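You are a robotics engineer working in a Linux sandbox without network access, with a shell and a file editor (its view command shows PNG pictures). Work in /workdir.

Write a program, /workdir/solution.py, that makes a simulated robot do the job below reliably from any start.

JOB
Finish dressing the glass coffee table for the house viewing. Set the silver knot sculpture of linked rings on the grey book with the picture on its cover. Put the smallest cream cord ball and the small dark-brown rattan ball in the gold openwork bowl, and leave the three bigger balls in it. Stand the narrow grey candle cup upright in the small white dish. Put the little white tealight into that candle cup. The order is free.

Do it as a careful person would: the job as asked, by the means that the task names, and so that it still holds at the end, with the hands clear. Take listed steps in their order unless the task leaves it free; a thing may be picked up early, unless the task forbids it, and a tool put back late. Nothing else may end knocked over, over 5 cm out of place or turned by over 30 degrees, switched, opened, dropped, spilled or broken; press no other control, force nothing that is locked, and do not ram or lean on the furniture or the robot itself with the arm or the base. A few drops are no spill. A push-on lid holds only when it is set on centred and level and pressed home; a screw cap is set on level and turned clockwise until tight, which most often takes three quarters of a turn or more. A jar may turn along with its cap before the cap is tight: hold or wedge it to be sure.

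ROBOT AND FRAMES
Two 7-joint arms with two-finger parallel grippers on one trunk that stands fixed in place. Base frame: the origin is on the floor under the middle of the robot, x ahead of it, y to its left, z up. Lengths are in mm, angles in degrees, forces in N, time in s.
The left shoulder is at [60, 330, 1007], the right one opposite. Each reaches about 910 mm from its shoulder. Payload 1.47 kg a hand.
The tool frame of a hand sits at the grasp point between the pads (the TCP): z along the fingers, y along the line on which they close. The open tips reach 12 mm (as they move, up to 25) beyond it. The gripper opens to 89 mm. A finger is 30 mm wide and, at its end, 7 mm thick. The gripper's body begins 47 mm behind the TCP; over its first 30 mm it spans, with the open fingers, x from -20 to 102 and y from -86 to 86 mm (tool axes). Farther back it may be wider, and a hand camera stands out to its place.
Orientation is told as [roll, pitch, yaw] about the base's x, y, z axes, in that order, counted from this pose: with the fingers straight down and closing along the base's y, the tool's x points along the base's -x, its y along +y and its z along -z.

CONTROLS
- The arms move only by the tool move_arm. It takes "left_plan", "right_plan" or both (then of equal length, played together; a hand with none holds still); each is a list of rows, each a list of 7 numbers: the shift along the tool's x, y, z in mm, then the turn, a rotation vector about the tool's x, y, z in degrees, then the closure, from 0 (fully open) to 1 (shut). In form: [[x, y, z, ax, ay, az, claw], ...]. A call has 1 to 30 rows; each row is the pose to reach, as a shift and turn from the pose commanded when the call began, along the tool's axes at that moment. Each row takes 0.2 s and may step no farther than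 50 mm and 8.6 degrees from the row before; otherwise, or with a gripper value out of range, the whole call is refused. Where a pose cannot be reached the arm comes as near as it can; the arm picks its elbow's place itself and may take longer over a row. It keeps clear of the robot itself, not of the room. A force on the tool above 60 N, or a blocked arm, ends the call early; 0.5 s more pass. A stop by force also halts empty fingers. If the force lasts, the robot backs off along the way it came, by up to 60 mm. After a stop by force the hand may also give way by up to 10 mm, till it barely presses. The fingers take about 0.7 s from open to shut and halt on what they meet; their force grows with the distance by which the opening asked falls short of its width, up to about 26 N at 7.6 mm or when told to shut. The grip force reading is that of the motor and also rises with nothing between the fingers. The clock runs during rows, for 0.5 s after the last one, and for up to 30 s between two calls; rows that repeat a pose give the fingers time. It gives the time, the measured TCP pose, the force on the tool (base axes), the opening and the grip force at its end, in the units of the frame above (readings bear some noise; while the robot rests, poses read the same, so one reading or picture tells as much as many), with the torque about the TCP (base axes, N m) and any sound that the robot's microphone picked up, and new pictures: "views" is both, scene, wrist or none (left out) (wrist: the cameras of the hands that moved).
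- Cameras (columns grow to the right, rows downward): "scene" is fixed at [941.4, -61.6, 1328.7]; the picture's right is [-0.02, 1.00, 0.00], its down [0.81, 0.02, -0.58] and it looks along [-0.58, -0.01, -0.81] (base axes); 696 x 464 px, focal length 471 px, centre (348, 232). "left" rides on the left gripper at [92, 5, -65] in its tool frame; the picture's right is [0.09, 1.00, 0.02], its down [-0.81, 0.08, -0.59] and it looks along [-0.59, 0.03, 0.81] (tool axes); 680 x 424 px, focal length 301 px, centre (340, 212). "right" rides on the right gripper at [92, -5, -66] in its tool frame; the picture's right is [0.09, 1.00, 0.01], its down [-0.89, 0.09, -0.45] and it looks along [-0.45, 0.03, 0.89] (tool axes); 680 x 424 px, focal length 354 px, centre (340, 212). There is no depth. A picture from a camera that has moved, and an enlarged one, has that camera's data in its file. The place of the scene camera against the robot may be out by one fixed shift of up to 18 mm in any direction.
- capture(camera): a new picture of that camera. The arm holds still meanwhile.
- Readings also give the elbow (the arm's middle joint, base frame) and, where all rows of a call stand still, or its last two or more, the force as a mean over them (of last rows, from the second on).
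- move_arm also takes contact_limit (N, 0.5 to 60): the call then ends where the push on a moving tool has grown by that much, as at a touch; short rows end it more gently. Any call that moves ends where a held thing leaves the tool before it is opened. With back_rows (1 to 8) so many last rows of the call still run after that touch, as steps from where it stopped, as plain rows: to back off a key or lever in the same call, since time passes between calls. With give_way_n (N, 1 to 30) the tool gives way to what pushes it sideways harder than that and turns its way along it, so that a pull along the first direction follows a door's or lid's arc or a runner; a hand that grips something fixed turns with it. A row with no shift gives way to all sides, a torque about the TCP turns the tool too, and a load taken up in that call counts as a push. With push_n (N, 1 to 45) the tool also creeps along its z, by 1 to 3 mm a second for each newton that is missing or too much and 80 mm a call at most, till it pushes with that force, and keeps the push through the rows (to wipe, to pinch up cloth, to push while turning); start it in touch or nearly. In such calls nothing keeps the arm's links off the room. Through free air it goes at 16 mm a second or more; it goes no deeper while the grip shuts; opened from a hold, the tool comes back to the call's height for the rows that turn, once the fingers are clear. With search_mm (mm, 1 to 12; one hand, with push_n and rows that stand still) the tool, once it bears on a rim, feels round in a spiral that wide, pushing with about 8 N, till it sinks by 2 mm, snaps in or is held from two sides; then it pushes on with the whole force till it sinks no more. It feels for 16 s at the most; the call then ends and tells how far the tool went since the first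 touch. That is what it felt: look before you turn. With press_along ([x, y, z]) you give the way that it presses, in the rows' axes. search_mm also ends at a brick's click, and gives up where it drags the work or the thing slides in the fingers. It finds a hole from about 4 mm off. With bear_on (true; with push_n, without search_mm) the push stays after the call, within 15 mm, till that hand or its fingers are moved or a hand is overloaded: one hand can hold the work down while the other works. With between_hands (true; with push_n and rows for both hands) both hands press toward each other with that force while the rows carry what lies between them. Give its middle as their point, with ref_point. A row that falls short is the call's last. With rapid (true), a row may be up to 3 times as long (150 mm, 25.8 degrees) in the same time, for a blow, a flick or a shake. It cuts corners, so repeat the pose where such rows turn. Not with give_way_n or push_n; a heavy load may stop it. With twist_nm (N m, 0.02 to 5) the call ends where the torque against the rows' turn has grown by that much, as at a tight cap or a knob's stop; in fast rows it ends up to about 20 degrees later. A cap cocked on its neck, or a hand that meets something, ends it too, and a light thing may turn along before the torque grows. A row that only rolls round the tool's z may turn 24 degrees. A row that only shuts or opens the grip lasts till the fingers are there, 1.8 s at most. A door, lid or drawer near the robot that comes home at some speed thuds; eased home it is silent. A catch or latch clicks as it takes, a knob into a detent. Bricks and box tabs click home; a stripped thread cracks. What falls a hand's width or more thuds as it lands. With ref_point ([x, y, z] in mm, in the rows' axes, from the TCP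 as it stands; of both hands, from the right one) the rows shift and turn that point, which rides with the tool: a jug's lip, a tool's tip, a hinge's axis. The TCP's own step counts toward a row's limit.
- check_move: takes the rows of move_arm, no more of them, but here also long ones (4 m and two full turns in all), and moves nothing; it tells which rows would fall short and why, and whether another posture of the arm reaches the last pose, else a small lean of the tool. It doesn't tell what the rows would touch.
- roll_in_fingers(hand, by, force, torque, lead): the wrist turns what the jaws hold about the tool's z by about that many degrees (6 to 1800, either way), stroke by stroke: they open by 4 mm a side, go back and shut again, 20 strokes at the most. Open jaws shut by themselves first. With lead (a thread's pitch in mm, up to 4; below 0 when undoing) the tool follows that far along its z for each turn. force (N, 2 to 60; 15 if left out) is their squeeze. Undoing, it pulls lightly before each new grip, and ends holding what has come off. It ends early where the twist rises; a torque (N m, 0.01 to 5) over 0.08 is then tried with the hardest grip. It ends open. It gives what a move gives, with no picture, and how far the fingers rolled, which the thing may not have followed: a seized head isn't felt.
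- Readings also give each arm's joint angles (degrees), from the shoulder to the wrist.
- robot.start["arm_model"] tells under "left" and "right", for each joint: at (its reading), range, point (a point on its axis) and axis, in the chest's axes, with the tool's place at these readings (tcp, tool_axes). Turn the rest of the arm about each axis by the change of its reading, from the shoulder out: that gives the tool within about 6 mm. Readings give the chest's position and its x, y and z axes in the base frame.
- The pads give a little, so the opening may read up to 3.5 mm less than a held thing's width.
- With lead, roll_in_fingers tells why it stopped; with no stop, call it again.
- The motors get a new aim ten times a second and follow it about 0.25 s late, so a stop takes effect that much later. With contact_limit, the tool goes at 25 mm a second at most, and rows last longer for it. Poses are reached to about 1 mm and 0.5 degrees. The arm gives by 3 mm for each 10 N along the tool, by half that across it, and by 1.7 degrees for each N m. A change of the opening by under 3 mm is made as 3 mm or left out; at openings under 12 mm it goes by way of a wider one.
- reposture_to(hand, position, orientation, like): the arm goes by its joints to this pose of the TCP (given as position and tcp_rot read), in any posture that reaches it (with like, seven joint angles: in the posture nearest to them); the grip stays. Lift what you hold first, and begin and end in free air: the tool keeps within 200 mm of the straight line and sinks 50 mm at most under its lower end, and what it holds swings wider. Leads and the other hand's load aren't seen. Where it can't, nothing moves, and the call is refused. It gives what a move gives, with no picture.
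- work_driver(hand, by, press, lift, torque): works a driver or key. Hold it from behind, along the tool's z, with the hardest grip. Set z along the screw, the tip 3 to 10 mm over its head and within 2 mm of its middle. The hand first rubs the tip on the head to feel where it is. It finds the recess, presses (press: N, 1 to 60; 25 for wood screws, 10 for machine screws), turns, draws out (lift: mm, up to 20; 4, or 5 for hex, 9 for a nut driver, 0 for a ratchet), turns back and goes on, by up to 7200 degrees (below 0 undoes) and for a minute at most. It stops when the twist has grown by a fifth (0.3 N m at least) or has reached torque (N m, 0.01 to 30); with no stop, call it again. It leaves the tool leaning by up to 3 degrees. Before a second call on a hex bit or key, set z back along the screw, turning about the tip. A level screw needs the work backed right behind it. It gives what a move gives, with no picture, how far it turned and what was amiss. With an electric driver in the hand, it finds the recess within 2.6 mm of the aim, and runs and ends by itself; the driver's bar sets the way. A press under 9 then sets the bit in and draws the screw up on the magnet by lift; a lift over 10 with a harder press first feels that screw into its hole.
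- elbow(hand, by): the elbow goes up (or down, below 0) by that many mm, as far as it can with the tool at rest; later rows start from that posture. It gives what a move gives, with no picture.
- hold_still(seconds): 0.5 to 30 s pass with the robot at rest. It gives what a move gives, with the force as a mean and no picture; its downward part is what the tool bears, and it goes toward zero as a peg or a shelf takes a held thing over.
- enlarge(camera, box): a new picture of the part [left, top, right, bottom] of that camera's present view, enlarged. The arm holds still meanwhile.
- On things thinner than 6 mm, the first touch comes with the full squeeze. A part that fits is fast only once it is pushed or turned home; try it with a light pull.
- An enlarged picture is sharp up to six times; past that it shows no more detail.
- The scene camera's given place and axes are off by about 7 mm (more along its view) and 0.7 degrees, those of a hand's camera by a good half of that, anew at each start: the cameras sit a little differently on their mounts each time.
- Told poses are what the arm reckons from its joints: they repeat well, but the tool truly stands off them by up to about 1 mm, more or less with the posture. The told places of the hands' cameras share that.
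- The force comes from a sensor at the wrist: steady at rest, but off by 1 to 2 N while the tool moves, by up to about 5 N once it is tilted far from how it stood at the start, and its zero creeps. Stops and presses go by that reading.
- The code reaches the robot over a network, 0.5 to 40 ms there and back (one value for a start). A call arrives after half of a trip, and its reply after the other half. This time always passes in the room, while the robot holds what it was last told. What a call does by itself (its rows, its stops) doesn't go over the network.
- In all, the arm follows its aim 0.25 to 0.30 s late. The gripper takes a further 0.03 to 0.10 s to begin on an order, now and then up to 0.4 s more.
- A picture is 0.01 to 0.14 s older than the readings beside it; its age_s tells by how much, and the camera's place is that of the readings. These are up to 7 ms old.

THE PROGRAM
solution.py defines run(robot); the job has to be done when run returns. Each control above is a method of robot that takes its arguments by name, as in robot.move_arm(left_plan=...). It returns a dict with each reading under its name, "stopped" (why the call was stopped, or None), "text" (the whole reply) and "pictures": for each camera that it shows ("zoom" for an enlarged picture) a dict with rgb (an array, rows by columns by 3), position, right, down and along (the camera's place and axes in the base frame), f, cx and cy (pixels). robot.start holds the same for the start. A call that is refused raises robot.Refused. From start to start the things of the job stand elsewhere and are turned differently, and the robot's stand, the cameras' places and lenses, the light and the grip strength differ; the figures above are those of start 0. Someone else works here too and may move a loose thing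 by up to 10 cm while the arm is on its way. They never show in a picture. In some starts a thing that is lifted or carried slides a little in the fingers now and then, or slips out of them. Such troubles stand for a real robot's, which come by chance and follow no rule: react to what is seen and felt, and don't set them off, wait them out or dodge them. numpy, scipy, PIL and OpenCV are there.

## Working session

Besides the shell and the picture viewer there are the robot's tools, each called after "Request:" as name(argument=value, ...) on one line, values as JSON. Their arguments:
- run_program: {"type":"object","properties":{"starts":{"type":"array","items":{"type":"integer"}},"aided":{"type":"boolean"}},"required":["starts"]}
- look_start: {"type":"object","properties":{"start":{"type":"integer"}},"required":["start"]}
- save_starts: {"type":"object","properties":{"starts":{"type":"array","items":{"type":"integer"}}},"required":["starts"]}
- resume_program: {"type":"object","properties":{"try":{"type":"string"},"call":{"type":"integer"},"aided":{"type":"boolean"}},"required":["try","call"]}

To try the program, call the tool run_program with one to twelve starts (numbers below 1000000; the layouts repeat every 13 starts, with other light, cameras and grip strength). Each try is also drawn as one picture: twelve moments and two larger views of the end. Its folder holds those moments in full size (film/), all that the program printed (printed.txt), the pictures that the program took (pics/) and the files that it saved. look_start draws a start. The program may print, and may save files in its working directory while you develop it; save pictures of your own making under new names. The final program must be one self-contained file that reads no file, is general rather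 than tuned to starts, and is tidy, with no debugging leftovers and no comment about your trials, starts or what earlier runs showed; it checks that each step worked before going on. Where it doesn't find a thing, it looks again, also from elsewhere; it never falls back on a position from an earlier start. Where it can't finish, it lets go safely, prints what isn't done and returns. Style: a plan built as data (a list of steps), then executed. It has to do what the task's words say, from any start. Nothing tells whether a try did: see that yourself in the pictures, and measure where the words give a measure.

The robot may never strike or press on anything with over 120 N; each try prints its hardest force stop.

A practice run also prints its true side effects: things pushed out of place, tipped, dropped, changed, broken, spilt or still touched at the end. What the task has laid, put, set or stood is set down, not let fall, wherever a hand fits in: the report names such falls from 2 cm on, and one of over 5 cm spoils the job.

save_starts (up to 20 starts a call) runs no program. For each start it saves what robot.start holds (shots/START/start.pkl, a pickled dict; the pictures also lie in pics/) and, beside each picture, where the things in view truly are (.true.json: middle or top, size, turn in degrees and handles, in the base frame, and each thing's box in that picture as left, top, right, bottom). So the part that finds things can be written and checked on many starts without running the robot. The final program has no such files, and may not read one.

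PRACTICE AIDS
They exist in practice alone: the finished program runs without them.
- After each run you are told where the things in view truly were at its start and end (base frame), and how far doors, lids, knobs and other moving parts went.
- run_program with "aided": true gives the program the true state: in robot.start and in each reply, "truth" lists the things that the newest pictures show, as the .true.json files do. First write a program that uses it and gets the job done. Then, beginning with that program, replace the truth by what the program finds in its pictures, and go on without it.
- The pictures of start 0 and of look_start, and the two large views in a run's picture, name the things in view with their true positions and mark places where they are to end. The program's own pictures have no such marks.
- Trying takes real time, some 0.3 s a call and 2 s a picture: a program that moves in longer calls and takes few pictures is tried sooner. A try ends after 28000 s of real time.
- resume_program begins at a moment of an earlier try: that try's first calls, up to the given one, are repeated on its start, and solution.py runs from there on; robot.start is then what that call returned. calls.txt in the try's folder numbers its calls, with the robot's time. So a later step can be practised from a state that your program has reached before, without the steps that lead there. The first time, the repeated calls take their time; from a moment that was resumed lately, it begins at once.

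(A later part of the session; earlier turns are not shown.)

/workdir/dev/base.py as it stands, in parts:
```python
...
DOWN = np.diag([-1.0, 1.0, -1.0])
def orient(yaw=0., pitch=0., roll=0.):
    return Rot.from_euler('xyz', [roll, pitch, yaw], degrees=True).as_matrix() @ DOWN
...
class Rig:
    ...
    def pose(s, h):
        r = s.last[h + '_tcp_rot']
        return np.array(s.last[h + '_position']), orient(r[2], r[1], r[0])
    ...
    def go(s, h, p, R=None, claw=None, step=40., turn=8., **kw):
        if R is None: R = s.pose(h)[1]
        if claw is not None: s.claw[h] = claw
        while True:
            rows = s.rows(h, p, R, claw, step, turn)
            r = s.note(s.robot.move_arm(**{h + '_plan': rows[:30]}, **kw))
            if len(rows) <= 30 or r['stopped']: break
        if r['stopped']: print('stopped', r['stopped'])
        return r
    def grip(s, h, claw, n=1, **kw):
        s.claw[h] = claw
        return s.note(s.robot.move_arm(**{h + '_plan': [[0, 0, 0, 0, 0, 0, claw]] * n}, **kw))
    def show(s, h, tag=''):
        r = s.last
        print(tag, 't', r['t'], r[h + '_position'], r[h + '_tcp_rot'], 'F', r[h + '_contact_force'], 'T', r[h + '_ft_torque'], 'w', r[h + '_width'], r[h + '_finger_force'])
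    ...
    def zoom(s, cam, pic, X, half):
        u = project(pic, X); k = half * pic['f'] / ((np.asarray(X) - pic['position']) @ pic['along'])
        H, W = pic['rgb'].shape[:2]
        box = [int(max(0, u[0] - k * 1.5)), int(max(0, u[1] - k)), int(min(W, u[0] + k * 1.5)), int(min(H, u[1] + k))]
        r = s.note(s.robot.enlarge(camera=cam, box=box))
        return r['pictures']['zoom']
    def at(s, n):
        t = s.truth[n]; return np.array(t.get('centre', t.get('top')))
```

Request:
run_program(starts=[9], aided=true)

```text
start 9: the program ran to its end; ended at 33 s after 38 calls; force stops 0; side effects: none; picture: runs/002_start9/film.png
truly, at the start (base frame, mm): knot sculpture middle [394.0, -315.0, 435.0], turned 6.0 degrees; grey design book middle [486.0, -77.0, 440.0], turned 81.0 degrees; small cotton cord ball middle [655.0, 43.0, 422.0], turned -47.0 degrees; openwork bowl top [406.0, 278.0, 420.0], turned 75.0 degrees; small rattan ball middle [254.0, -1.0, 421.0], turned 57.0 degrees; narrow candle cup middle [668.0, -296.0, 433.0], turned -147.0 degrees; trinket dish top [265.0, -167.0, 399.0], turned -85.0 degrees; tealight middle [665.0, -154.0, 399.0], turned 105.0 degrees; votive top [668.0, -296.0, 395.0], turned -147.0 degrees; grey design book cover middle [484.0, -76.0, 450.0], turned to -0.0 degrees (shut 0.0, open 175.0); black photo book cover middle [473.0, -93.0, 427.0], turned to -0.0 degrees (shut 0.0, open 175.0); trinket dish middle [265.0, -167.0, 402.0], turned -85.0 degrees; medium cotton cord ball middle [450.0, 298.0, 464.0], turned 77.0 degrees; medium cotton cord ball middle [398.0, 230.0, 466.0], turned 69.0 degrees; black photo book middle [475.0, -94.0, 410.0], turned 81.0 degrees; openwork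 bowl middle [406.0, 278.0, 460.0], turned 75.0 degrees
truly, at the end (base frame, mm): knot sculpture middle [394.0, -315.0, 435.0], turned 6.0 degrees; grey design book middle [486.0, -77.0, 440.0], turned 81.0 degrees; small cotton cord ball middle [655.0, 43.0, 422.0], turned -47.0 degrees; openwork bowl top [406.0, 278.0, 420.0], turned 75.0 degrees; small rattan ball middle [254.0, -1.0, 421.0], turned 57.0 degrees; narrow candle cup middle [668.0, -296.0, 433.0], turned -147.0 degrees; trinket dish top [265.0, -167.0, 399.0], turned -85.0 degrees; tealight middle [665.0, -154.0, 399.0], turned 105.0 degrees; votive top [668.0, -296.0, 395.0], turned -147.0 degrees; grey design book cover middle [484.0, -76.0, 450.0], turned to -0.0 degrees (shut 0.0, open 175.0); black photo book cover middle [473.0, -93.0, 427.0], turned to -0.0 degrees (shut 0.0, open 175.0); black photo book middle [475.0, -94.0, 410.0], turned 81.0 degrees; trinket dish middle [265.0, -167.0, 402.0], turned -85.0 degrees; medium cotton cord ball middle [450.0, 298.0, 464.0], turned 77.0 degrees; glass coffee table middle [436.0, 74.0, 201.0], turned -84.0 degrees; medium cotton cord ball middle [398.0, 230.0, 466.0], turned 69.0 degrees
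truly, parts that move: grey design book cover turns from 0 (shut) to 175 (open) degrees: -0 at the start, -0 to -0 on the way, -0 at the end; black photo book cover turns from 0 (shut) to 175 (open) degrees: -0 at the start, -0 to -0 on the way, -0 at the end
.0, 63.0, 63.0], 'yaw': 57.0, 'tilt': 17, 'foot_top_z': [382.0, 461.0]}, {'name': 'narrow candle cup', 'centre': [668.0, -296.0, 433.0], 'size': [62.0, 60.0, 84.0], 'yaw': -147.0, 'tilt': 0, 'foot_top_z': [391.0, 475.0]}, {'name': 'trinket dish', 'top': [265.0, -167.0, 399.0], 'size': [50.0, 50.0], 'yaw': -85.0}, {'name': 'tealight', 'centre': [665.0, -154.0, 399.0], 'size': [35.0, 35.0, 15.0], 'yaw': 105.0, 'tilt': 0, 'foot_top_z': [391.0, 407.0]}, {'name': 'votive', 'top': [668.0, -296.0, 395.0], 'size': [36.0, 36.0], 'yaw': -147.0}, {'name': 'grey design book cover', 'centre': [484.0, -76.0, 450.0], 'handles': [[393.0, -62.0, 450.0]], 'moves': 'turns', 'axis': [0.16, 0.99, 0.0], 'pivot': [577.0, -91.0, 450.0], 'now': -0.0, 'shut_open': [0.0, 175.0]}, {'name': 'black photo book cover', 'centre': [473.0, -93.0, 427.0], 'handles': [[359.0, -76.0, 427.0]], 'moves': 'turns', 'axis': [0.15, 0.99, 0.0], 'pivot': [590.0, -111.0, 427.0], 'now': -0.0, 'shut_open': [0.0, 175.0]}, {'name': 'black photo book', 'centre': [475.0, -94.0, 410.0], 'size': [299.0, 238.0, 37.0], 'yaw': 81.0, 'tilt': 0, 'foot_top_z': [391.0, 429.0]}, {'name': 'trinket dish', 'centre': [265.0, -167.0, 402.0], 'size': [100.0, 100.0, 22.0], 'yaw': -85.0, 'tilt': 0, 'foot_top_z': [391.0, 413.0]}, {'name': 'medium cotton cord ball', 'centre': [450.0, 298.0, 464.0], 'size': [84.0, 85.0, 85.0], 'yaw': 77.0, 'tilt': 1, 'foot_top_z': [421.0, 508.0]}, {'name': 'glass coffee table', 'centre': [436.0, 74.0, 201.0], 'size': [868.0, 495.0, 381.0], 'yaw': -84.0, 'tilt':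 0, 'foot_top_z': [10.0, 391.0]}, {'name': 'medium cotton cord ball', 'centre': [398.0, 230.0, 466.0], 'size': [84.0, 85.0, 85.0], 'yaw': 69.0, 'tilt': 73, 'foot_top_z': [406.0, 525.0]}], 'pictures': {}}
t: 33.1
left_position: [629.2, 121.0, 795.5]
left_tcp_rot: [-0.1, 0.0, 0.0]
left_contact_force: [0.2, 0.6, 0.1]
left_mean force: [0.1, 0.53, 0.12]
left_ft_torque: [-0.08, 0.01, 0.0]
left_width: 88.7
left_finger_force: 0.2
left_joint angles: [-8.2, 43.9, 35.9, 91.9, -30.1, 54.1, -142.0]
left_elbow: [295.9, 333.1, 1189.0]
right_position: [560.2, -230.7, 619.8]
right_tcp_rot: [0.2, -0.1, 53.7]
right_contact_force: [0.2, 0.2, -0.2]
right_mean force: [0.11, 0.04, 0.0]
right_ft_torque: [-0.03, 0.04, 0.0]
right_width: 36.0
right_finger_force: 0.0
right_joint angles: [-46.8, 81.5, 63.1, 107.1, -89.1, 61.8, -175.7]
right_elbow: [294.9, -512.2, 1027.0]
chest position: [0.0, 0.1, 1007.0]
chest axes: [[1.0, 0.0, 0.0], [0.0, 1.0, 0.0], [0.0, 0.0, 1.0]]
```

```bash
cd /workdir; ls runs runs/002_start9 runs/002_start9/pics; cut -c1-600 runs/002_start9/printed.txt | grep -v '^left_\|^chest'; cut -c1-200 runs/002_start9/calls.txt | head -20
```

```text
runs:
002_start9

runs/002_start9:
calls.txt
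film
film.png
pics
printed.txt
solution.py

runs/002_start9/pics:
000_left.json
000_left.png
000_right.json
000_right.png
000_scene.json
000_scene.png
001_zoom.json
001_zoom.png
002_zoom.json
002_zoom.png
003_zoom.json
003_zoom.png
004_zoom.json
004_zoom.png
006_right.json
006_right.png
007_zoom.json
007_zoom.png
011_right.json
011_right.png
015_right.json
015_right.png
016_zoom.json
016_zoom.png
020_right.json
020_right.png
021_zoom.json
021_zoom.png
025_zoom.json
025_zoom.png
026_right.json
026_right.png
031_zoom.json
031_zoom.png
032_right.json
032_right.png
035_zoom.json
035_zoom.png
036_right.json
036_right.png
040_zoom.json
040_zoom.png
<class 'list'> ['knot sculpture', 'grey design book', 'small cotton cord ball', 'openwork bowl', 'small rattan ball', 'narrow candle cup', 'trinket dish', 'tealight', 'votive', 'grey design book cover', 'black photo book cover', 'medium cotton cord ball', 'black photo book']
['Refused', 'start']
{'position': array([1136.9, -189. , 1087.3]), 'right': array([0.1784, 0.984 , 0.    ]), 'down': array([ 0.6318, -0.1146, -0.7666]), 'along': array([-0.7543,  0.1368, -0.6421]), 'f': 2500.4, 'cx': 972.8, 'cy': -482.4, 'age_s': 0.081, 'rgb': (464, 696, 3)}
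{'position': array([1136.9, -189. , 1087.3]), 'right': array([0.1784, 0.984 , 0.    ]), 'down': array([ 0.6318, -0.1146, -0.7666]), 'along': array([-0.7543,  0.1368, -0.6421]), 'f': 1706.4, 'cx': 804.2, 'cy': 153.6, 'age_s': 0.035, 'rgb': (464, 696, 3)}
{'position': array([1136.9, -189. , 1087.3]), 'right': array([0.1784, 0.984 , 0.    ]), 'down': array([ 0.6318, -0.1146, -0.7666]), 'along': array([-0.7543,  0.1368, -0.6421]), 'f': 6159.6, 'cx': 738.4, 'cy': -1493.9, 'age_s': 0.065, 'rgb': (464, 696, 3)}
{'position': array([1136.9, -189. , 1087.3]), 'right': array([0.1784, 0.984 , 0.    ]), 'down': array([ 0.6318, -0.1146, -0.7666]), 'along': array([-0.7543,  0.1368, -0.6421]), 'f': 4256.3, 'cx': 868.0, 'cy': 345.4, 'age_s': 0.085, 'rgb': (464, 696, 3)}
t: 3.5
right_position: [737.2, -294.5, 543.0]
right_tcp_rot: [-0.3, -0.1, -0.1]
right_contact_force: [0.1, 0.3, -0.4]
right_ft_torque: [-0.04, 0.02, -0.01]
right_width: 88.7
right_finger_force: 0.2
right_joint angles: [-12.4, 96.5, 43.7, 38.6, -54.8, 57.5, -161.4]
right_elbow: [348.2, -356.1, 936.0]
right joints allow a turn about the tool's z of: [350.0, -10.0]
['stopped', 'text', 't', 'left_position', 'left_tcp_rot', 'left_contact_force', 'left_ft_torque', 'left_width', 'left_finger_force', 'left_joint angles', 'left_elbow', 'right_position', 'right_tcp_rot', 'right_contact_force', 'right_ft_torque', 'right_width', 'right_finger_force', 'right_joint angles', 'right_elbow', "right joints allow a turn about the tool's z of", 'chest position', 'chest axes', 'truth', 'pictures']
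t: 8.6
right_position: [394.1, -315.1, 584.7]
right_tcp_rot: [-0.3, 0.1, 0.0]
right_contact_force: [0.0, 0.0, 0.1]
right_ft_torque: [0.0, 0.0, 0.0]
right_width: 88.7
right_finger_force: 0.0
right_joint angles: [-48.9, 55.0, 34.8, 135.5, -99.5, 28.6, -106.5]
right_elbow: [257.1, -510.0, 1139.8]
right joints allow a turn about the tool's z of: [290.0, -70.0]
['stopped', 'text', 't', 'left_position', 'left_tcp_rot', 'left_contact_force', 'left_ft_torque', 'left_width', 'left_finger_force', 'left_joint angles', 'left_elbow', 'right_position', 'right_tcp_rot', 'right_contact_force', 'right_ft_torque', 'right_width', 'right_finger_force', 'right_joint angles', 'right_elbow', "right joints allow a turn about the tool's z of", 'chest position', 'chest axes', 'truth', 'pictures']
t: 14.4
right_position: [666.0, -154.2, 500.3]
right_tcp_rot: [-0.3, 0.1, -0.2]
right_contact_force: [0.1, -0.1, 0.3]
right_ft_torque: [0.01, 0.0, 0.01]
right_width: 88.7
right_finger_force: 0.1
right_joint angles: [-8.4, 94.8, 43.8, 56.9, -65.1, 49.8, -138.5]
right_elbow: [351.1, -335.9, 945.0]
right joints allow a turn about the tool's z of: [350.0, -30.0]
['stopped', 'text', 't', 'left_position', 'left_tcp_rot', 'left_contact_force', 'left_ft_torque', 'left_width', 'left_finger_force', 'left_joint angles', 'left_elbow', 'right_position', 'right_tcp_rot', 'right_contact_force', 'right_ft_torque', 'right_width', 'right_finger_force', 'right_joint angles', 'right_elbow', "right joints allow a turn about the tool's z of", 'chest position', 'chest axes', 'truth', 'pictures']
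t: 19.8
right_position: [272.6, -168.4, 615.7]
right_tcp_rot: [-0.3, -0.1, 0.4]
right_contact_force: [0.0, -0.1, 0.2]
right_ft_torque: [0.02, 0.0, -0.01]
right_width: 88.7
right_finger_force: 0.1
right_joint angles: [-29.7, 51.2, 42.9, 149.5, -108.2, 34.3, -68.3]
right_elbow: [297.0, -424.0, 1160.9]
right hand out of reach, approached as far as the arm can: row 1 (row 1: the arm would meet the robot's body; short by 31.0 mm and 0.0 degrees)
right joints allow a turn about the tool's z of: [0.0, 0.0]
['stopped', 'text', 't', 'left_position', 'left_tcp_rot', 'left_contact_force', 'left_ft_torque', 'left_width', 'left_finger_force', 'left_joint angles', 'left_elbow', 'right_position', 'right_tcp_rot', 'right_contact_force', 'right_ft_torque', 'right_width', 'right_finger_force', 'right_joint angles', 'right_elbow', 'right hand out of reach, approached as far as the arm can', "right joints allow a turn about the tool's z of", 'chest position', 'chest axes', 'truth', 'pictures']
claw 0 t 23.6 [559.0, -230.4, 620.5] [0.3, 0.0, 0.0] F [0.1, 0.0, 0.2] T [0.01, 0.01, 0.0] w 88.7 0.0
claw 0.3 t 24.8 [559.1, -230.4, 620.5] [0.3, 0.0, 0.0] F [0.0, -0.2, 0.1] T [0.03, 0.01, 0.0] w 62.1 0.0
claw 0.5 t 25.7 [559.0, -230.4, 620.5] [0.3, 0.0, 0.0] F [-0.1, 0.0, 0.1] T [0.0, -0.01, 0.0] w 44.9 0.1
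claw 0.6 t 26.6 [559.1, -230.4, 620.5] [0.3, 0.0, 0.0] F [0.2, 0.0, 0.0] T [0.0, 0.04, 0.0] w 36.0 0.0
claw 0.8 t 27.6 [559.1, -230.4, 620.5] [0.3, 0.0, 0.0] F [0.1, 0.0, 0.1] T [0.01, 0.02, 0.0] w 18.0 0.1
claw 1.0 t 28.6 [559.1, -230.4, 620.5] [0.3, 0.0, 0.0] F [0.2, 0.0, 0.0] T [0.0, 0.03, 0.0] w 0.0 19.6
{'stopped': None, 'text': 'right hand would fall short: row 1 (row 1: joint 7 at its end (1 is at the shoulder); short by 490.0 mm and 0.0 degrees; no clear posture reaches the last pose from here)', 'right hand would fall short': 'row 1 (row 1: joint 7 at its end (1 is at the shoulder); short by 490.0 mm and 0.0 degrees; no clear posture reaches the last pose from here)', 'truth': [{'name': 'knot sculpture', 'centre': [394.0, -315.0, 435.0], 'size': [246.0, 105.0, 98.0], 'yaw': 6.0, 'tilt': 0, 'foot_top_z': [386.0, 484.0]}, {'name': 'grey design book', 'centre': [486.0, -77.0, 440.0], 'size':
{'stopped': None, 'text': 'right hand would fall short: row 1 (row 1: joint 7 at its end (1 is at the shoulder); short by 5.0 mm and 0.0 degrees; another posture of the arm reaches the last pose)', 'right hand would fall short': 'row 1 (row 1: joint 7 at its end (1 is at the shoulder); short by 5.0 mm and 0.0 degrees; another posture of the arm reaches the last pose)', 'truth': [{'name': 'knot sculpture', 'centre': [394.0, -315.0, 435.0], 'size': [246.0, 105.0, 98.0], 'yaw': 6.0, 'tilt': 0, 'foot_top_z': [386.0, 484.0]}, {'name': 'grey design book', 'centre': [486.0, -77.0, 440.0], 'size': [24
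t: 33.1
right_position: [560.2, -230.7, 619.8]
right_tcp_rot: [0.2, -0.1, 53.7]
right_contact_force: [0.2, 0.2, -0.2]
right_mean force: [0.11, 0.04, 0.0]
right_ft_torque: [-0.03, 0.04, 0.0]
right_width: 36.0
right_finger_force: 0.0
right_joint angles: [-46.8, 81.5, 63.1, 107.1, -89.1, 61.8, -175.7]
right_elbow: [294.9, -512.2, 1027.0]
1 0.0 s enlarge
2 0.1 s enlarge
3 0.1 s enlarge
4 0.1 s enlarge
5 2.5 s move_arm
6 3.5 s move_arm
7 3.6 s enlarge
8 4.6 s move_arm
9 7.7 s move_arm
10 8.6 s move_arm
11 10.2 s move_arm
12 13.1 s move_arm
13 14.4 s move_arm
14 14.4 s enlarge
15 16.4 s move_arm
16 19.0 s move_arm
17 19.8 s move_arm
18 19.8 s enlarge
19 20.5 s move_arm
20 22.8 s move_arm
```

```bash
cd /workdir; cat > dev/sheet.py <<'EOF'
import sys
from PIL import Image, ImageDraw
def sheet(files, out, cols=2, scale=1.0):
    ims=[Image.open(f).convert('RGB') if isinstance(f,str) else Image.fromarray(f) for f in files]
    ims=[i.resize((int(i.width*scale),int(i.height*scale)),Image.LANCZOS) for i in ims]
    w=max(i.width for i in ims); h=max(i.height for i in ims)
    rows=(len(ims)+cols-1)//cols
    S=Image.new('RGB',(w*cols,h*rows))
    for k,i in enumerate(ims):
        if isinstance(files[k],str): ImageDraw.Draw(i).text((3,3),'/'.join(files[k].split('/')[-3::2]),fill=(255,255,0))
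        S.paste(i,(w*(k%cols),h*(k//cols)))
    S.save(out)
if __name__=='__main__':
    sheet(sys.argv[4:],sys.argv[1],int(sys.argv[2]),float(sys.argv[3]))
EOF
P=runs/002_start9/pics; python3 dev/sheet.py dev/a.png 2 1 $P/001_zoom.png $P/007_zoom.png $P/002_zoom.png $P/011_right.png $P/003_zoom.png $P/016_zoom.png;  python3 dev/sheet.py dev/b.png 2 1 $P/004_zoom.png $P/020_right.png $P/025_zoom.png $P/031_zoom.png $P/040_zoom.png $P/032_right.png
```

```text
(no output)
```

View /workdir/dev/a.png

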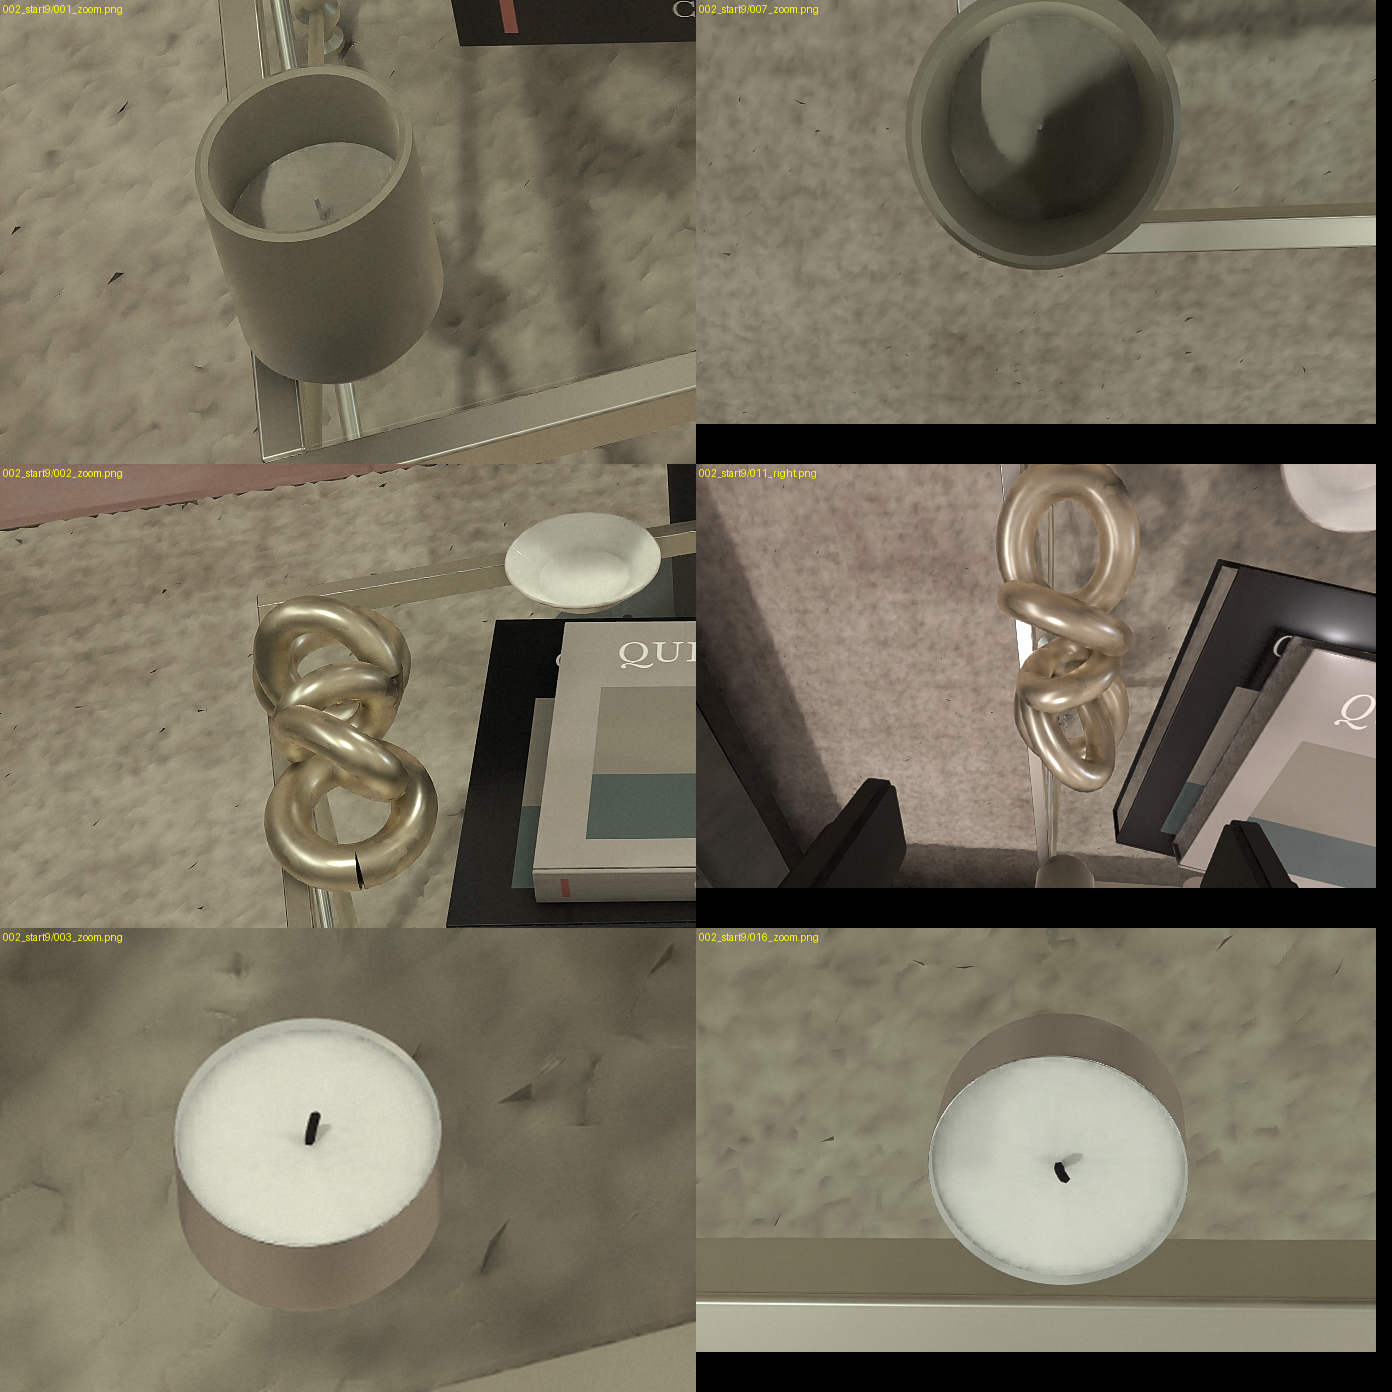

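View /workdir/dev/b.png

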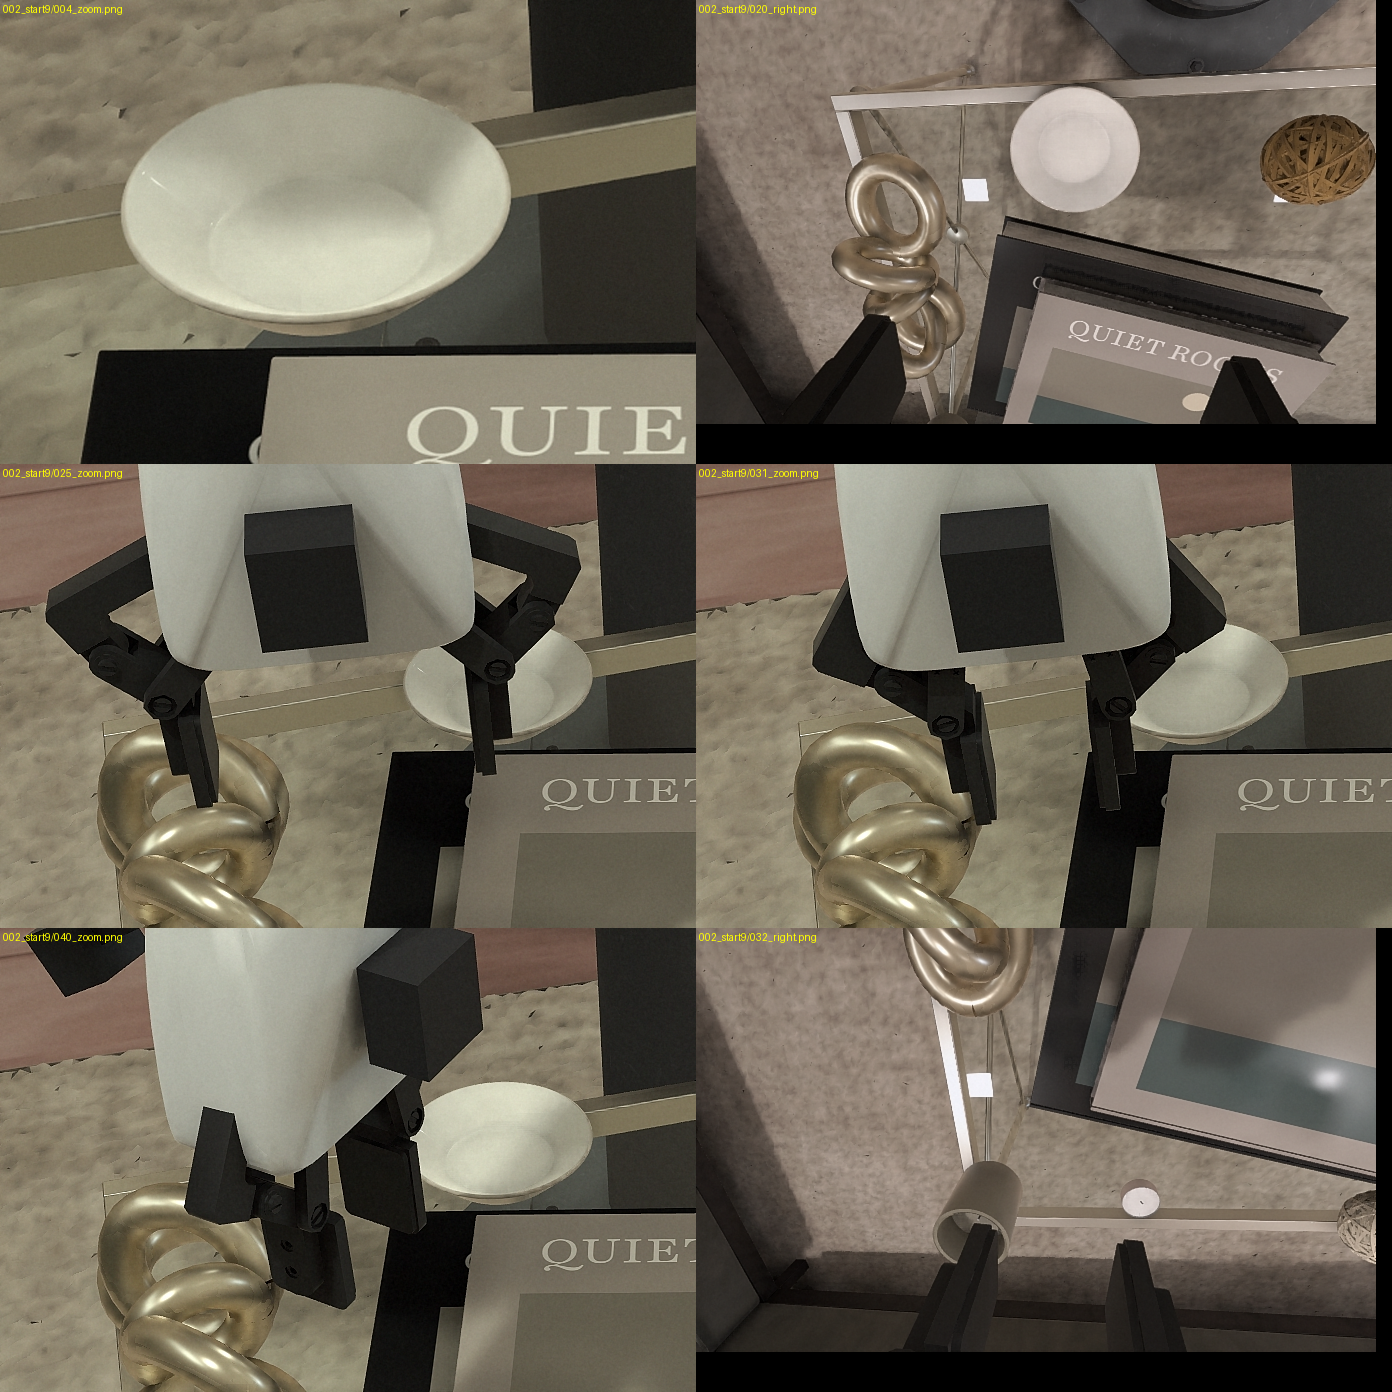

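```bash
cd /workdir; cat > dev/e2.py <<'EOF'
def run(robot):
    g = Rig(robot)
    h = 'right'
    cup = g.at('narrow candle cup'); knot = g.at('knot sculpture'); tea = g.at('tealight')
    table = g.truth['tealight']['foot_top_z'][0]; rim = g.truth['narrow candle cup']['foot_top_z'][1]
    sc = robot.start['pictures']['scene']
    # knot orbit
    for yaw, back in ((0, 60), (-45, 40), (-90, 40), (-135, 40), (-180, 50), (-225, 40), (-270, 40), (-270, -70), (-180, -40), (-90, -70)):
        d = np.array([np.cos(np.radians(yaw)), np.sin(np.radians(yaw)), 0])
        r = g.go(h, knot + [0, 0, 140 if back > 0 else 200] - back * d, orient(yaw), views='wrist')
        g.show(h, f'orbit {yaw}')
    g.go(h, tea + [0, 0, 200], orient(-90), claw=.3)
    g.go(h, [tea[0], tea[1], table + 60], orient(-90))
    g.go(h, [tea[0], tea[1], table + 23 + 8], orient(-90), step=10)
    g.grip(h, 1., views='wrist'); g.show(h, 'gripped')
    g.zoom('scene', sc, tea, 40)
    g.go(h, [tea[0], tea[1], rim + 70], orient(-90))
    g.zoom('scene', sc, g.pose(h)[0] - [0, 0, 20], 40)
    print(g.truth['tealight']); g.show(h)
    g.go(h, [cup[0], cup[1], rim + 50], orient(-90))
    g.go(h, [cup[0], cup[1], rim + 40], orient(-90), views='wrist')
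    print(g.truth['tealight']); g.show(h)
    g.go(h, [cup[0], cup[1], rim + 5], orient(-90), step=2, contact_limit=3, views='wrist')
    print(g.truth['tealight']); g.show(h, f'rim {rim}')
    g.zoom('scene', sc, cup + [0, 0, 30], 60)
    g.grip(h, .55, 3, views='wrist')
    print(g.truth['tealight']); g.show(h)
    g.go(h, [cup[0], cup[1] - 60, rim + 100], orient(-90), views='wrist')
    print(g.truth['tealight'], g.truth['narrow candle cup']); g.show(h)
    g.zoom('scene', sc, cup + [0, 0, 30], 60)
EOF
cat dev/base.py dev/e2.py > solution.py
```

```text
(no output)
```

Request:
run_program(starts=[3], aided=true)

```text
start 3: the program ran to its end; ended at 35 s after 24 calls; force stops 0; side effects: votive is still touched; picture: runs/003_start3/film.png
truly, at the start (base frame, mm): knot sculpture middle [510.0, -250.0, 426.0], turned -175.0 degrees; grey design book middle [486.0, -17.0, 430.0], turned -98.0 degrees; small cotton cord ball middle [687.0, -44.0, 416.0], turned 171.0 degrees; small rattan ball middle [310.0, 53.0, 415.0], turned -104.0 degrees; narrow candle cup middle [704.0, -224.0, 428.0], turned -86.0 degrees; trinket dish top [306.0, -184.0, 393.0], turned 85.0 degrees; tealight middle [718.0, -135.0, 393.0], turned -23.0 degrees; votive top [704.0, -224.0, 389.0], turned -86.0 degrees; medium cotton cord ball middle [517.0, 336.0, 460.0], turned 170.0 degrees; medium twine ball middle [447.0, 291.0, 458.0], turned 173.0 degrees; openwork bowl middle [468.0, 334.0, 455.0], turned 176.0 degrees; grey design book cover middle [488.0, -18.0, 439.0], turned to -0.0 degrees (shut 0.0, open 175.0); medium cotton cord ball middle [440.0, 374.0, 459.0], turned 178.0 degrees; black photo book cover middle [507.0, -17.0, 419.0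], turned to -0.0 degrees (shut 0.0, open 175.0); black photo book middle [508.0, -17.0, 403.0], turned 82.0 degrees; glass coffee table middle [486.0, 128.0, 197.0], turned -86.0 degrees
truly, at the end (base frame, mm): knot sculpture middle [510.0, -250.0, 426.0], turned -175.0 degrees; grey design book middle [486.0, -17.0, 430.0], turned -98.0 degrees; small cotton cord ball middle [687.0, -44.0, 416.0], turned 171.0 degrees; small rattan ball middle [310.0, 53.0, 415.0], turned -104.0 degrees; narrow candle cup middle [704.0, -284.0, 524.0], turned -87.0 degrees; trinket dish top [306.0, -184.0, 393.0], turned 85.0 degrees; tealight middle [718.0, -135.0, 393.0], turned -23.0 degrees; medium cotton cord ball middle [517.0, 336.0, 460.0], turned 170.0 degrees; black photo book cover middle [507.0, -17.0, 419.0], turned to -0.0 degrees (shut 0.0, open 175.0); grey design book cover middle [488.0, -18.0, 439.0], turned to -0.0 degrees (shut 0.0, open 175.0); black photo book middle [508.0, -17.0, 403.0], turned 82.0 degrees; medium twine ball middle [447.0, 291.0, 458.0], turned 173.0 degrees; openwork bowl middle [468.0, 334.0, 455.0], turned 176.0 degrees; medium cotton cord ball middle [440.0, 374.0, 459.0], turned 178.0 degrees; glass coffee table middle [486.0, 128.0, 197.0], turned -86.0 degrees; trinket dish middle [306.0, -184.0, 396.0], turned 85.0 degrees
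truly, parts that move: grey design book cover turns from 0 (shut) to 175 (open) degrees: -0 at the start, -0 to -0 on the way, -0 at the end; black photo book cover turns from 0 (shut) to 175 (open) degrees: -0 at the start, -0 to -0 on the way, -0 at the end
 [-0.06, 0.02, 0.02] w 88.8 0.1
orbit -45 t 3.5 [482.5, -221.8, 565.7] [0.1, 0.0, -45.2] F [0.0, 0.3, 0.4] T [-0.04, -0.04, 0.01] w 88.8 0.0
orbit -90 t 5.3 [509.2, -209.8, 566.3] [-0.2, 0.0, -89.8] F [-0.4, 0.3, 0.2] T [-0.05, -0.05, 0.01] w 88.8 0.0
orbit -135 t 7.1 [538.5, -222.4, 566.8] [0.1, 0.0, -135.0] F [-0.1, 0.1, 0.2] T [-0.02, -0.02, 0.01] w 88.8 0.0
orbit -180 t 8.8 [559.8, -250.0, 565.3] [0.0, -0.1, -180.0] F [-0.3, -0.2, 0.3] T [0.02, -0.05, 0.01] w 88.8 0.0
orbit -225 t 10.6 [537.7, -278.1, 566.1] [0.0, 0.0, 135.0] F [-0.1, 0.1, 0.4] T [-0.03, -0.02, 0.03] w 88.8 0.0
orbit -270 t 12.6 [510.5, -290.4, 566.0] [-0.3, -0.1, 89.8] F [-0.2, 0.2, 0.3] T [-0.04, -0.01, 0.02] w 88.8 0.1
orbit -270 t 13.9 [509.7, -180.2, 626.2] [0.1, 0.1, 89.8] F [-0.1, -0.4, 0.3] T [0.05, 0.0, 0.0] w 88.8 0.0
orbit -180 t 16.9 [470.5, -249.8, 626.1] [0.0, 0.1, -179.6] F [-0.3, -0.2, 0.2] T [0.02, -0.04, 0.01] w 88.8 0.0
orbit -90 t 19.9 [510.3, -318.8, 625.1] [-0.1, 0.0, -89.9] F [0.0, 0.1, 0.3] T [-0.01, -0.01, 0.01] w 88.8 0.1
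gripped t 24.9 [718.2, -136.4, 539.3] [0.2, 0.2, -90.1] F [-0.1, -0.3, 0.3] T [0.04, -0.01, 0.02] w 0.0 22.2
{'name': 'tealight', 'centre': [718.0, -135.0, 393.0], 'size': [35.0, 35.0, 16.0], 'yaw': -23.0, 'tilt': 0, 'foot_top_z': [385.0, 401.0]}
 t 25.7 [717.2, -134.4, 540.7] [0.0, 0.1, -90.1] F [-0.7, 0.4, 0.2] T [-0.03, -0.08, 0.02] w 0.0 22.4
{'name': 'tealight', 'centre': [718.0, -135.0, 393.0], 'size': [35.0, 35.0, 16.0], 'yaw': -23.0, 'tilt': 0, 'foot_top_z': [385.0, 401.0]}
 t 27.7 [704.2, -225.6, 510.6] [0.1, 0.0, -90.0] F [-0.3, 0.0, 0.7] T [-0.01, -0.04, 0.02] w 0.0 23.1
{'name': 'tealight', 'centre': [718.0, -135.0, 393.0], 'size': [35.0, 35.0, 16.0], 'yaw': -23.0, 'tilt': 0, 'foot_top_z': [385.0, 401.0]}
rim 470.0 t 31.9 [703.3, -223.7, 473.8] [0.0, 0.0, -90.0] F [-0.1, 0.1, 0.4] T [-0.02, -0.01, 0.01] w 0.0 22.0
{'name': 'tealight', 'centre': [718.0, -135.0, 393.0], 'size': [35.0, 35.0, 16.0], 'yaw': -23.0, 'tilt': 0, 'foot_top_z': [385.0, 401.0]}
 t 33.5 [703.5, -223.7, 473.4] [0.0, 0.0, -90.0] F [-0.2, -0.1, -0.7] T [0.01, -0.02, 0.01] w 39.6 0.0
{'name': 'tealight', 'centre': [718.0, -135.0, 393.0], 'size': [35.0, 35.0, 16.0], 'yaw': -23.0, 'tilt': 0, 'foot_top_z': [385.0, 401.0]} {'name': 'narrow candle cup', 'centre': [703.0, -283.0, 523.0], 'size': [62.0, 61.0, 84.0], 'yaw': -87.0, 'tilt': 0, 'foot_top_z': [481.0, 565.0]}
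 t 34.6 [702.2, -282.7, 568.4] [-0.3, 0.0, -89.8] F [-0.9, 0.1, -1.7] T [0.0, -0.07, 0.02] w 39.6 0.1
```

```bash
cd /workdir; cat > dev/kin.py <<'EOF'
import pickle, json, numpy as np
for s in range(13):
    st=pickle.load(open(f'shots/{s}/start.pkl','rb'))
    if s<2:
        for h in ('left','right'):
            m=st['arm_model'][h]; P=np.array(m['point']); 
            print(np.linalg.norm(P[3]-P[1]),np.linalg.norm(P[4]-P[3]),np.linalg.norm(np.array(m['tcp'])-P[4]),np.array(m['tcp'])-P[4])
    d={}
    for c in ['left','right','scene']:
        for t in json.load(open(f'shots/{s}/pics/000_{c}.true.json'))['things']: d[t['name']]=np.array(t.get('centre',t.get('top')))
    print(s,end=' ')
    for n in ['small cotton cord ball','small rattan ball','tealight','narrow candle cup','trinket dish','knot sculpture','grey design book','medium twine ball']:
        print(n.split()[-2 if 'ball' in n else -1][:5],[int(np.linalg.norm(d[n]-[60,y,1007])) for y in (330,-330)],end=' ')
    print()
EOF
python3 dev/kin.py; P=runs/003_start3/pics; ls $P | grep png | tr '\n' ' '; python3 dev/sheet.py dev/a.png 3 0.7 $P/00[1-9]_right.png
```

```text
297.64813118848906 351.15358463213784 258.2814162885127 [  59.2  -47.9 -246.8]
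297.6549344459117 351.23805317761344 258.2417859293883 [  58.7   48.3 -246.8]
0 cord [743, 686] ratta [975, 867] teali [722, 766] cup [645, 788] dish [892, 1004] sculp [711, 913] book [763, 792] twine [983, 702] 
297.644653907978 351.0915265283399 258.2128192015261 [  58.9  -47.9 -246.8]
297.7206744584595 351.1656446749881 258.235357764966 [  59.9   45.7 -247. ]
1 cord [862, 977] ratta [707, 709] teali [935, 910] cup [951, 820] dish [790, 674] sculp [924, 700] book [800, 738] twine [653, 922] 
2 cord [754, 686] ratta [992, 875] teali [717, 785] cup [638, 859] dish [925, 1044] sculp [740, 946] book [785, 843] twine [962, 695] 
3 cord [939, 907] ratta [699, 748] teali [1013, 920] cup [1028, 872] dish [837, 677] sculp [936, 739] book [796, 782] twine [672, 914] 
4 cord [885, 915] ratta [702, 715] teali [982, 878] cup [1012, 832] dish [808, 658] sculp [952, 703] book [812, 738] twine [697, 885] 
5 cord [885, 927] ratta [687, 737] teali [946, 925] cup [966, 868] dish [833, 666] sculp [923, 726] book [801, 760] twine [684, 910] 
6 cord [928, 968] ratta [687, 719] teali [1016, 888] cup [1061, 869] dish [766, 689] sculp [957, 731] book [836, 759] twine [694, 956] 
7 cord [897, 945] ratta [670, 811] teali [932, 890] cup [1022, 822] dish [752, 712] sculp [925, 713] book [814, 760] twine [683, 937] 
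8 cord [957, 915] ratta [695, 705] teali [1042, 908] cup [1063, 864] dish [841, 664] sculp [974, 743] book [846, 757] twine [692, 930] 
9 cord [882, 913] ratta [700, 699] teali [984, 875] cup [1044, 836] dish [809, 659] sculp [924, 662] book [817, 752] 000_left.png 000_right.png 000_scene.png 001_right.png 002_right.png 003_right.png 005_right.png 006_right.png 007_right.png 009_right.png 010_right.png 011_right.png 013_right.png 018_right.png 019_zoom.png 021_zoom.png 023_right.png 025_right.png 026_zoom.png 027_right.png 029_right.png 030_zoom.png Traceback (most recent call last):
  File "/workdir/dev/kin.py", line 13, in <module>
    print(n.split()[-2 if 'ball' in n else -1][:5],[int(np.linalg.norm(d[n]-[60,y,1007])) for y in (330,-330)],end=' ')
                                                                       ~^^^
KeyError: 'medium twine ball'
```

View /workdir/dev/a.png

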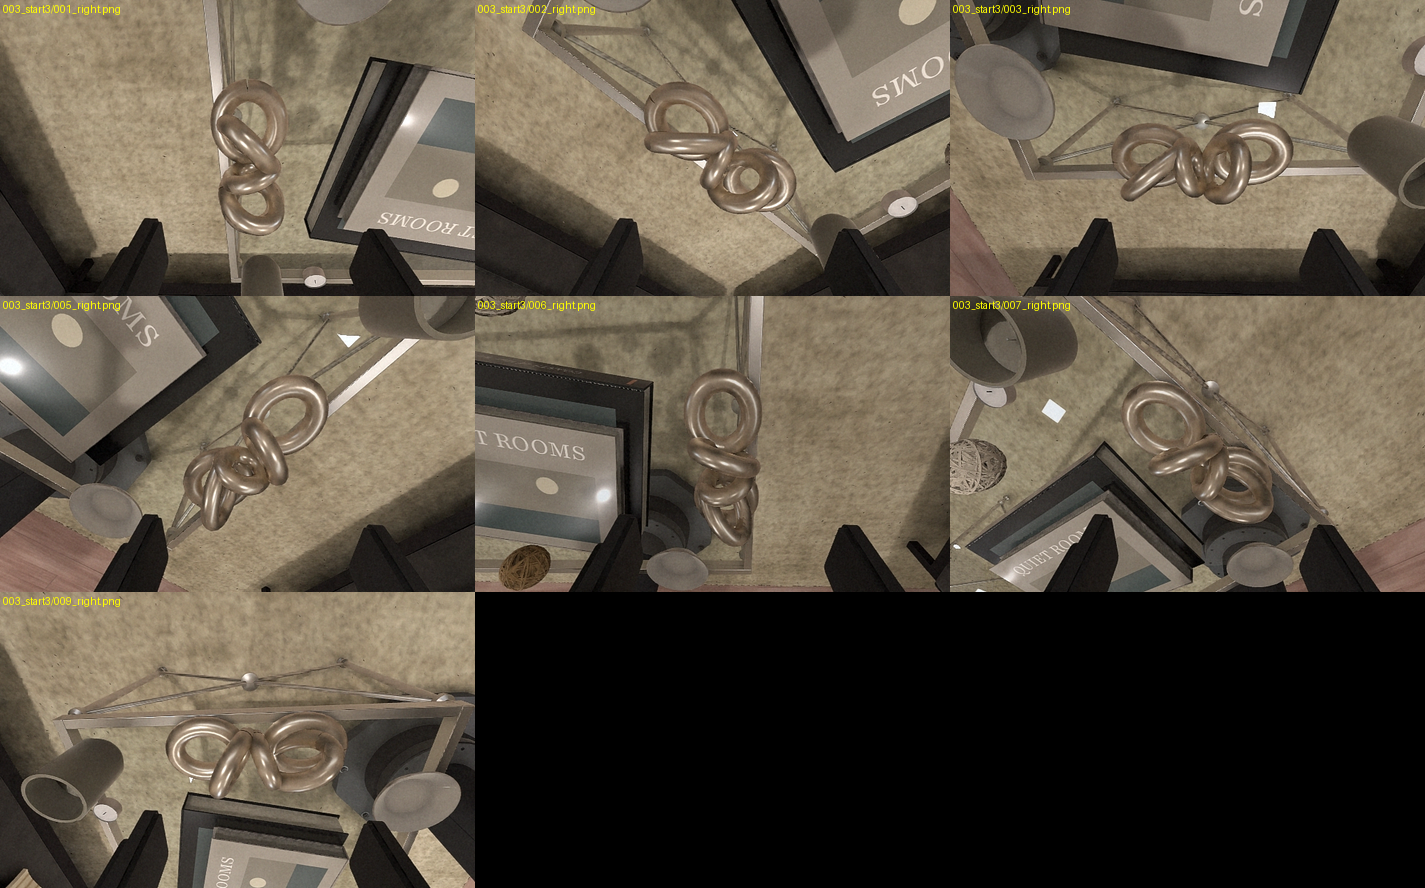

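```bash
cd /workdir; python3 - <<'EOF'
s=open('dev/base.py').read()
s=s.replace("""        if r['stopped']: print('stopped', r['stopped'])
""","""        if r['stopped']: print('stopped', r['stopped'])
        for k in r:
            if 'out of reach' in k: print('  !!', r[k][-130:])
""")
s+='''
SH = {'left': np.array([60., 330, 1007]), 'right': np.array([60., -330, 1007])}
def lean(az, tilt, spin):
    return Rot.from_euler('ZYZ', [az, -tilt, spin], degrees=True).as_matrix() @ DOWN
def azim(h, X):
    return np.degrees(np.arctan2(X[1] - SH[h][1], X[0] - SH[h][0]))
def unwind(g, h, p):
    sg = 1 if h == 'left' else -1
    g.go(h, (g.pose(h)[0] + p) / 2, orient(80 * sg)); g.go(h, p, orient(150 * sg))
'''
open('dev/base.py','w').write(s)
EOF
cat > dev/e3.py <<'EOF'
def run(robot):
    g = Rig(robot)
    h = 'right'
    cup = g.at('narrow candle cup'); knot = g.at('knot sculpture'); tea = g.at('tealight')
    table = g.truth['tealight']['foot_top_z'][0]; rim = g.truth['narrow candle cup']['foot_top_z'][1]
    sc = robot.start['pictures']['scene']
    unwind(g, h, np.array([560, -200, 640.]))
    g.grip(h, .6)
    for yaw in (-90, -180, -270, -180):
        g.go(h, [560, -200, 640.], orient(yaw)); g.show(h)
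        g.zoom('scene', sc, g.pose(h)[0] + [0, 0, 50], 110)
    a = -25
    d = np.array([np.cos(np.radians(a)), np.sin(np.radians(a)), 0])
    for tilt, Ds in ((32, (880, 895, 900, 904, 908, 915)), (25, (895, 900, 905, 910)), (15, (870, 880, 890, 900)), (0, (820, 830, 840, 850))):
      for D in Ds:
        P = SH[h] + d * np.sqrt(D * D - 590 ** 2) - [0, 0, 590]
        if D == 880 and tilt == 32: g.go(h, P + [0, 0, 200], lean(a, tilt, 180))
        g.go(h, P, lean(a, tilt, 180), step=20)
        print(tilt, D, np.round(np.linalg.norm(g.pose(h)[0] - SH[h]), 1), np.round(g.pose(h)[0] - P, 1), g.last[h + '_tcp_rot'], g.last[h + '_joint angles'])
    g.go(h, P + [0, 0, 200], lean(a, tilt, 180))
    g.go(h, [cup[0], cup[1], rim + 80], orient(-170), claw=1.)
    g.go(h, [cup[0], cup[1], rim + 20], orient(-170), claw=1.)
    g.go(h, [cup[0], cup[1], rim - 30], step=2, contact_limit=3, views='wrist')
    g.show(h, f'rim {rim}')
    g.zoom('scene', sc, cup + [0, 0, 30], 60)
    g.go(h, [cup[0], cup[1], rim + 80])
EOF
cat dev/base.py dev/e3.py > solution.py
```

```text
(no output)
```

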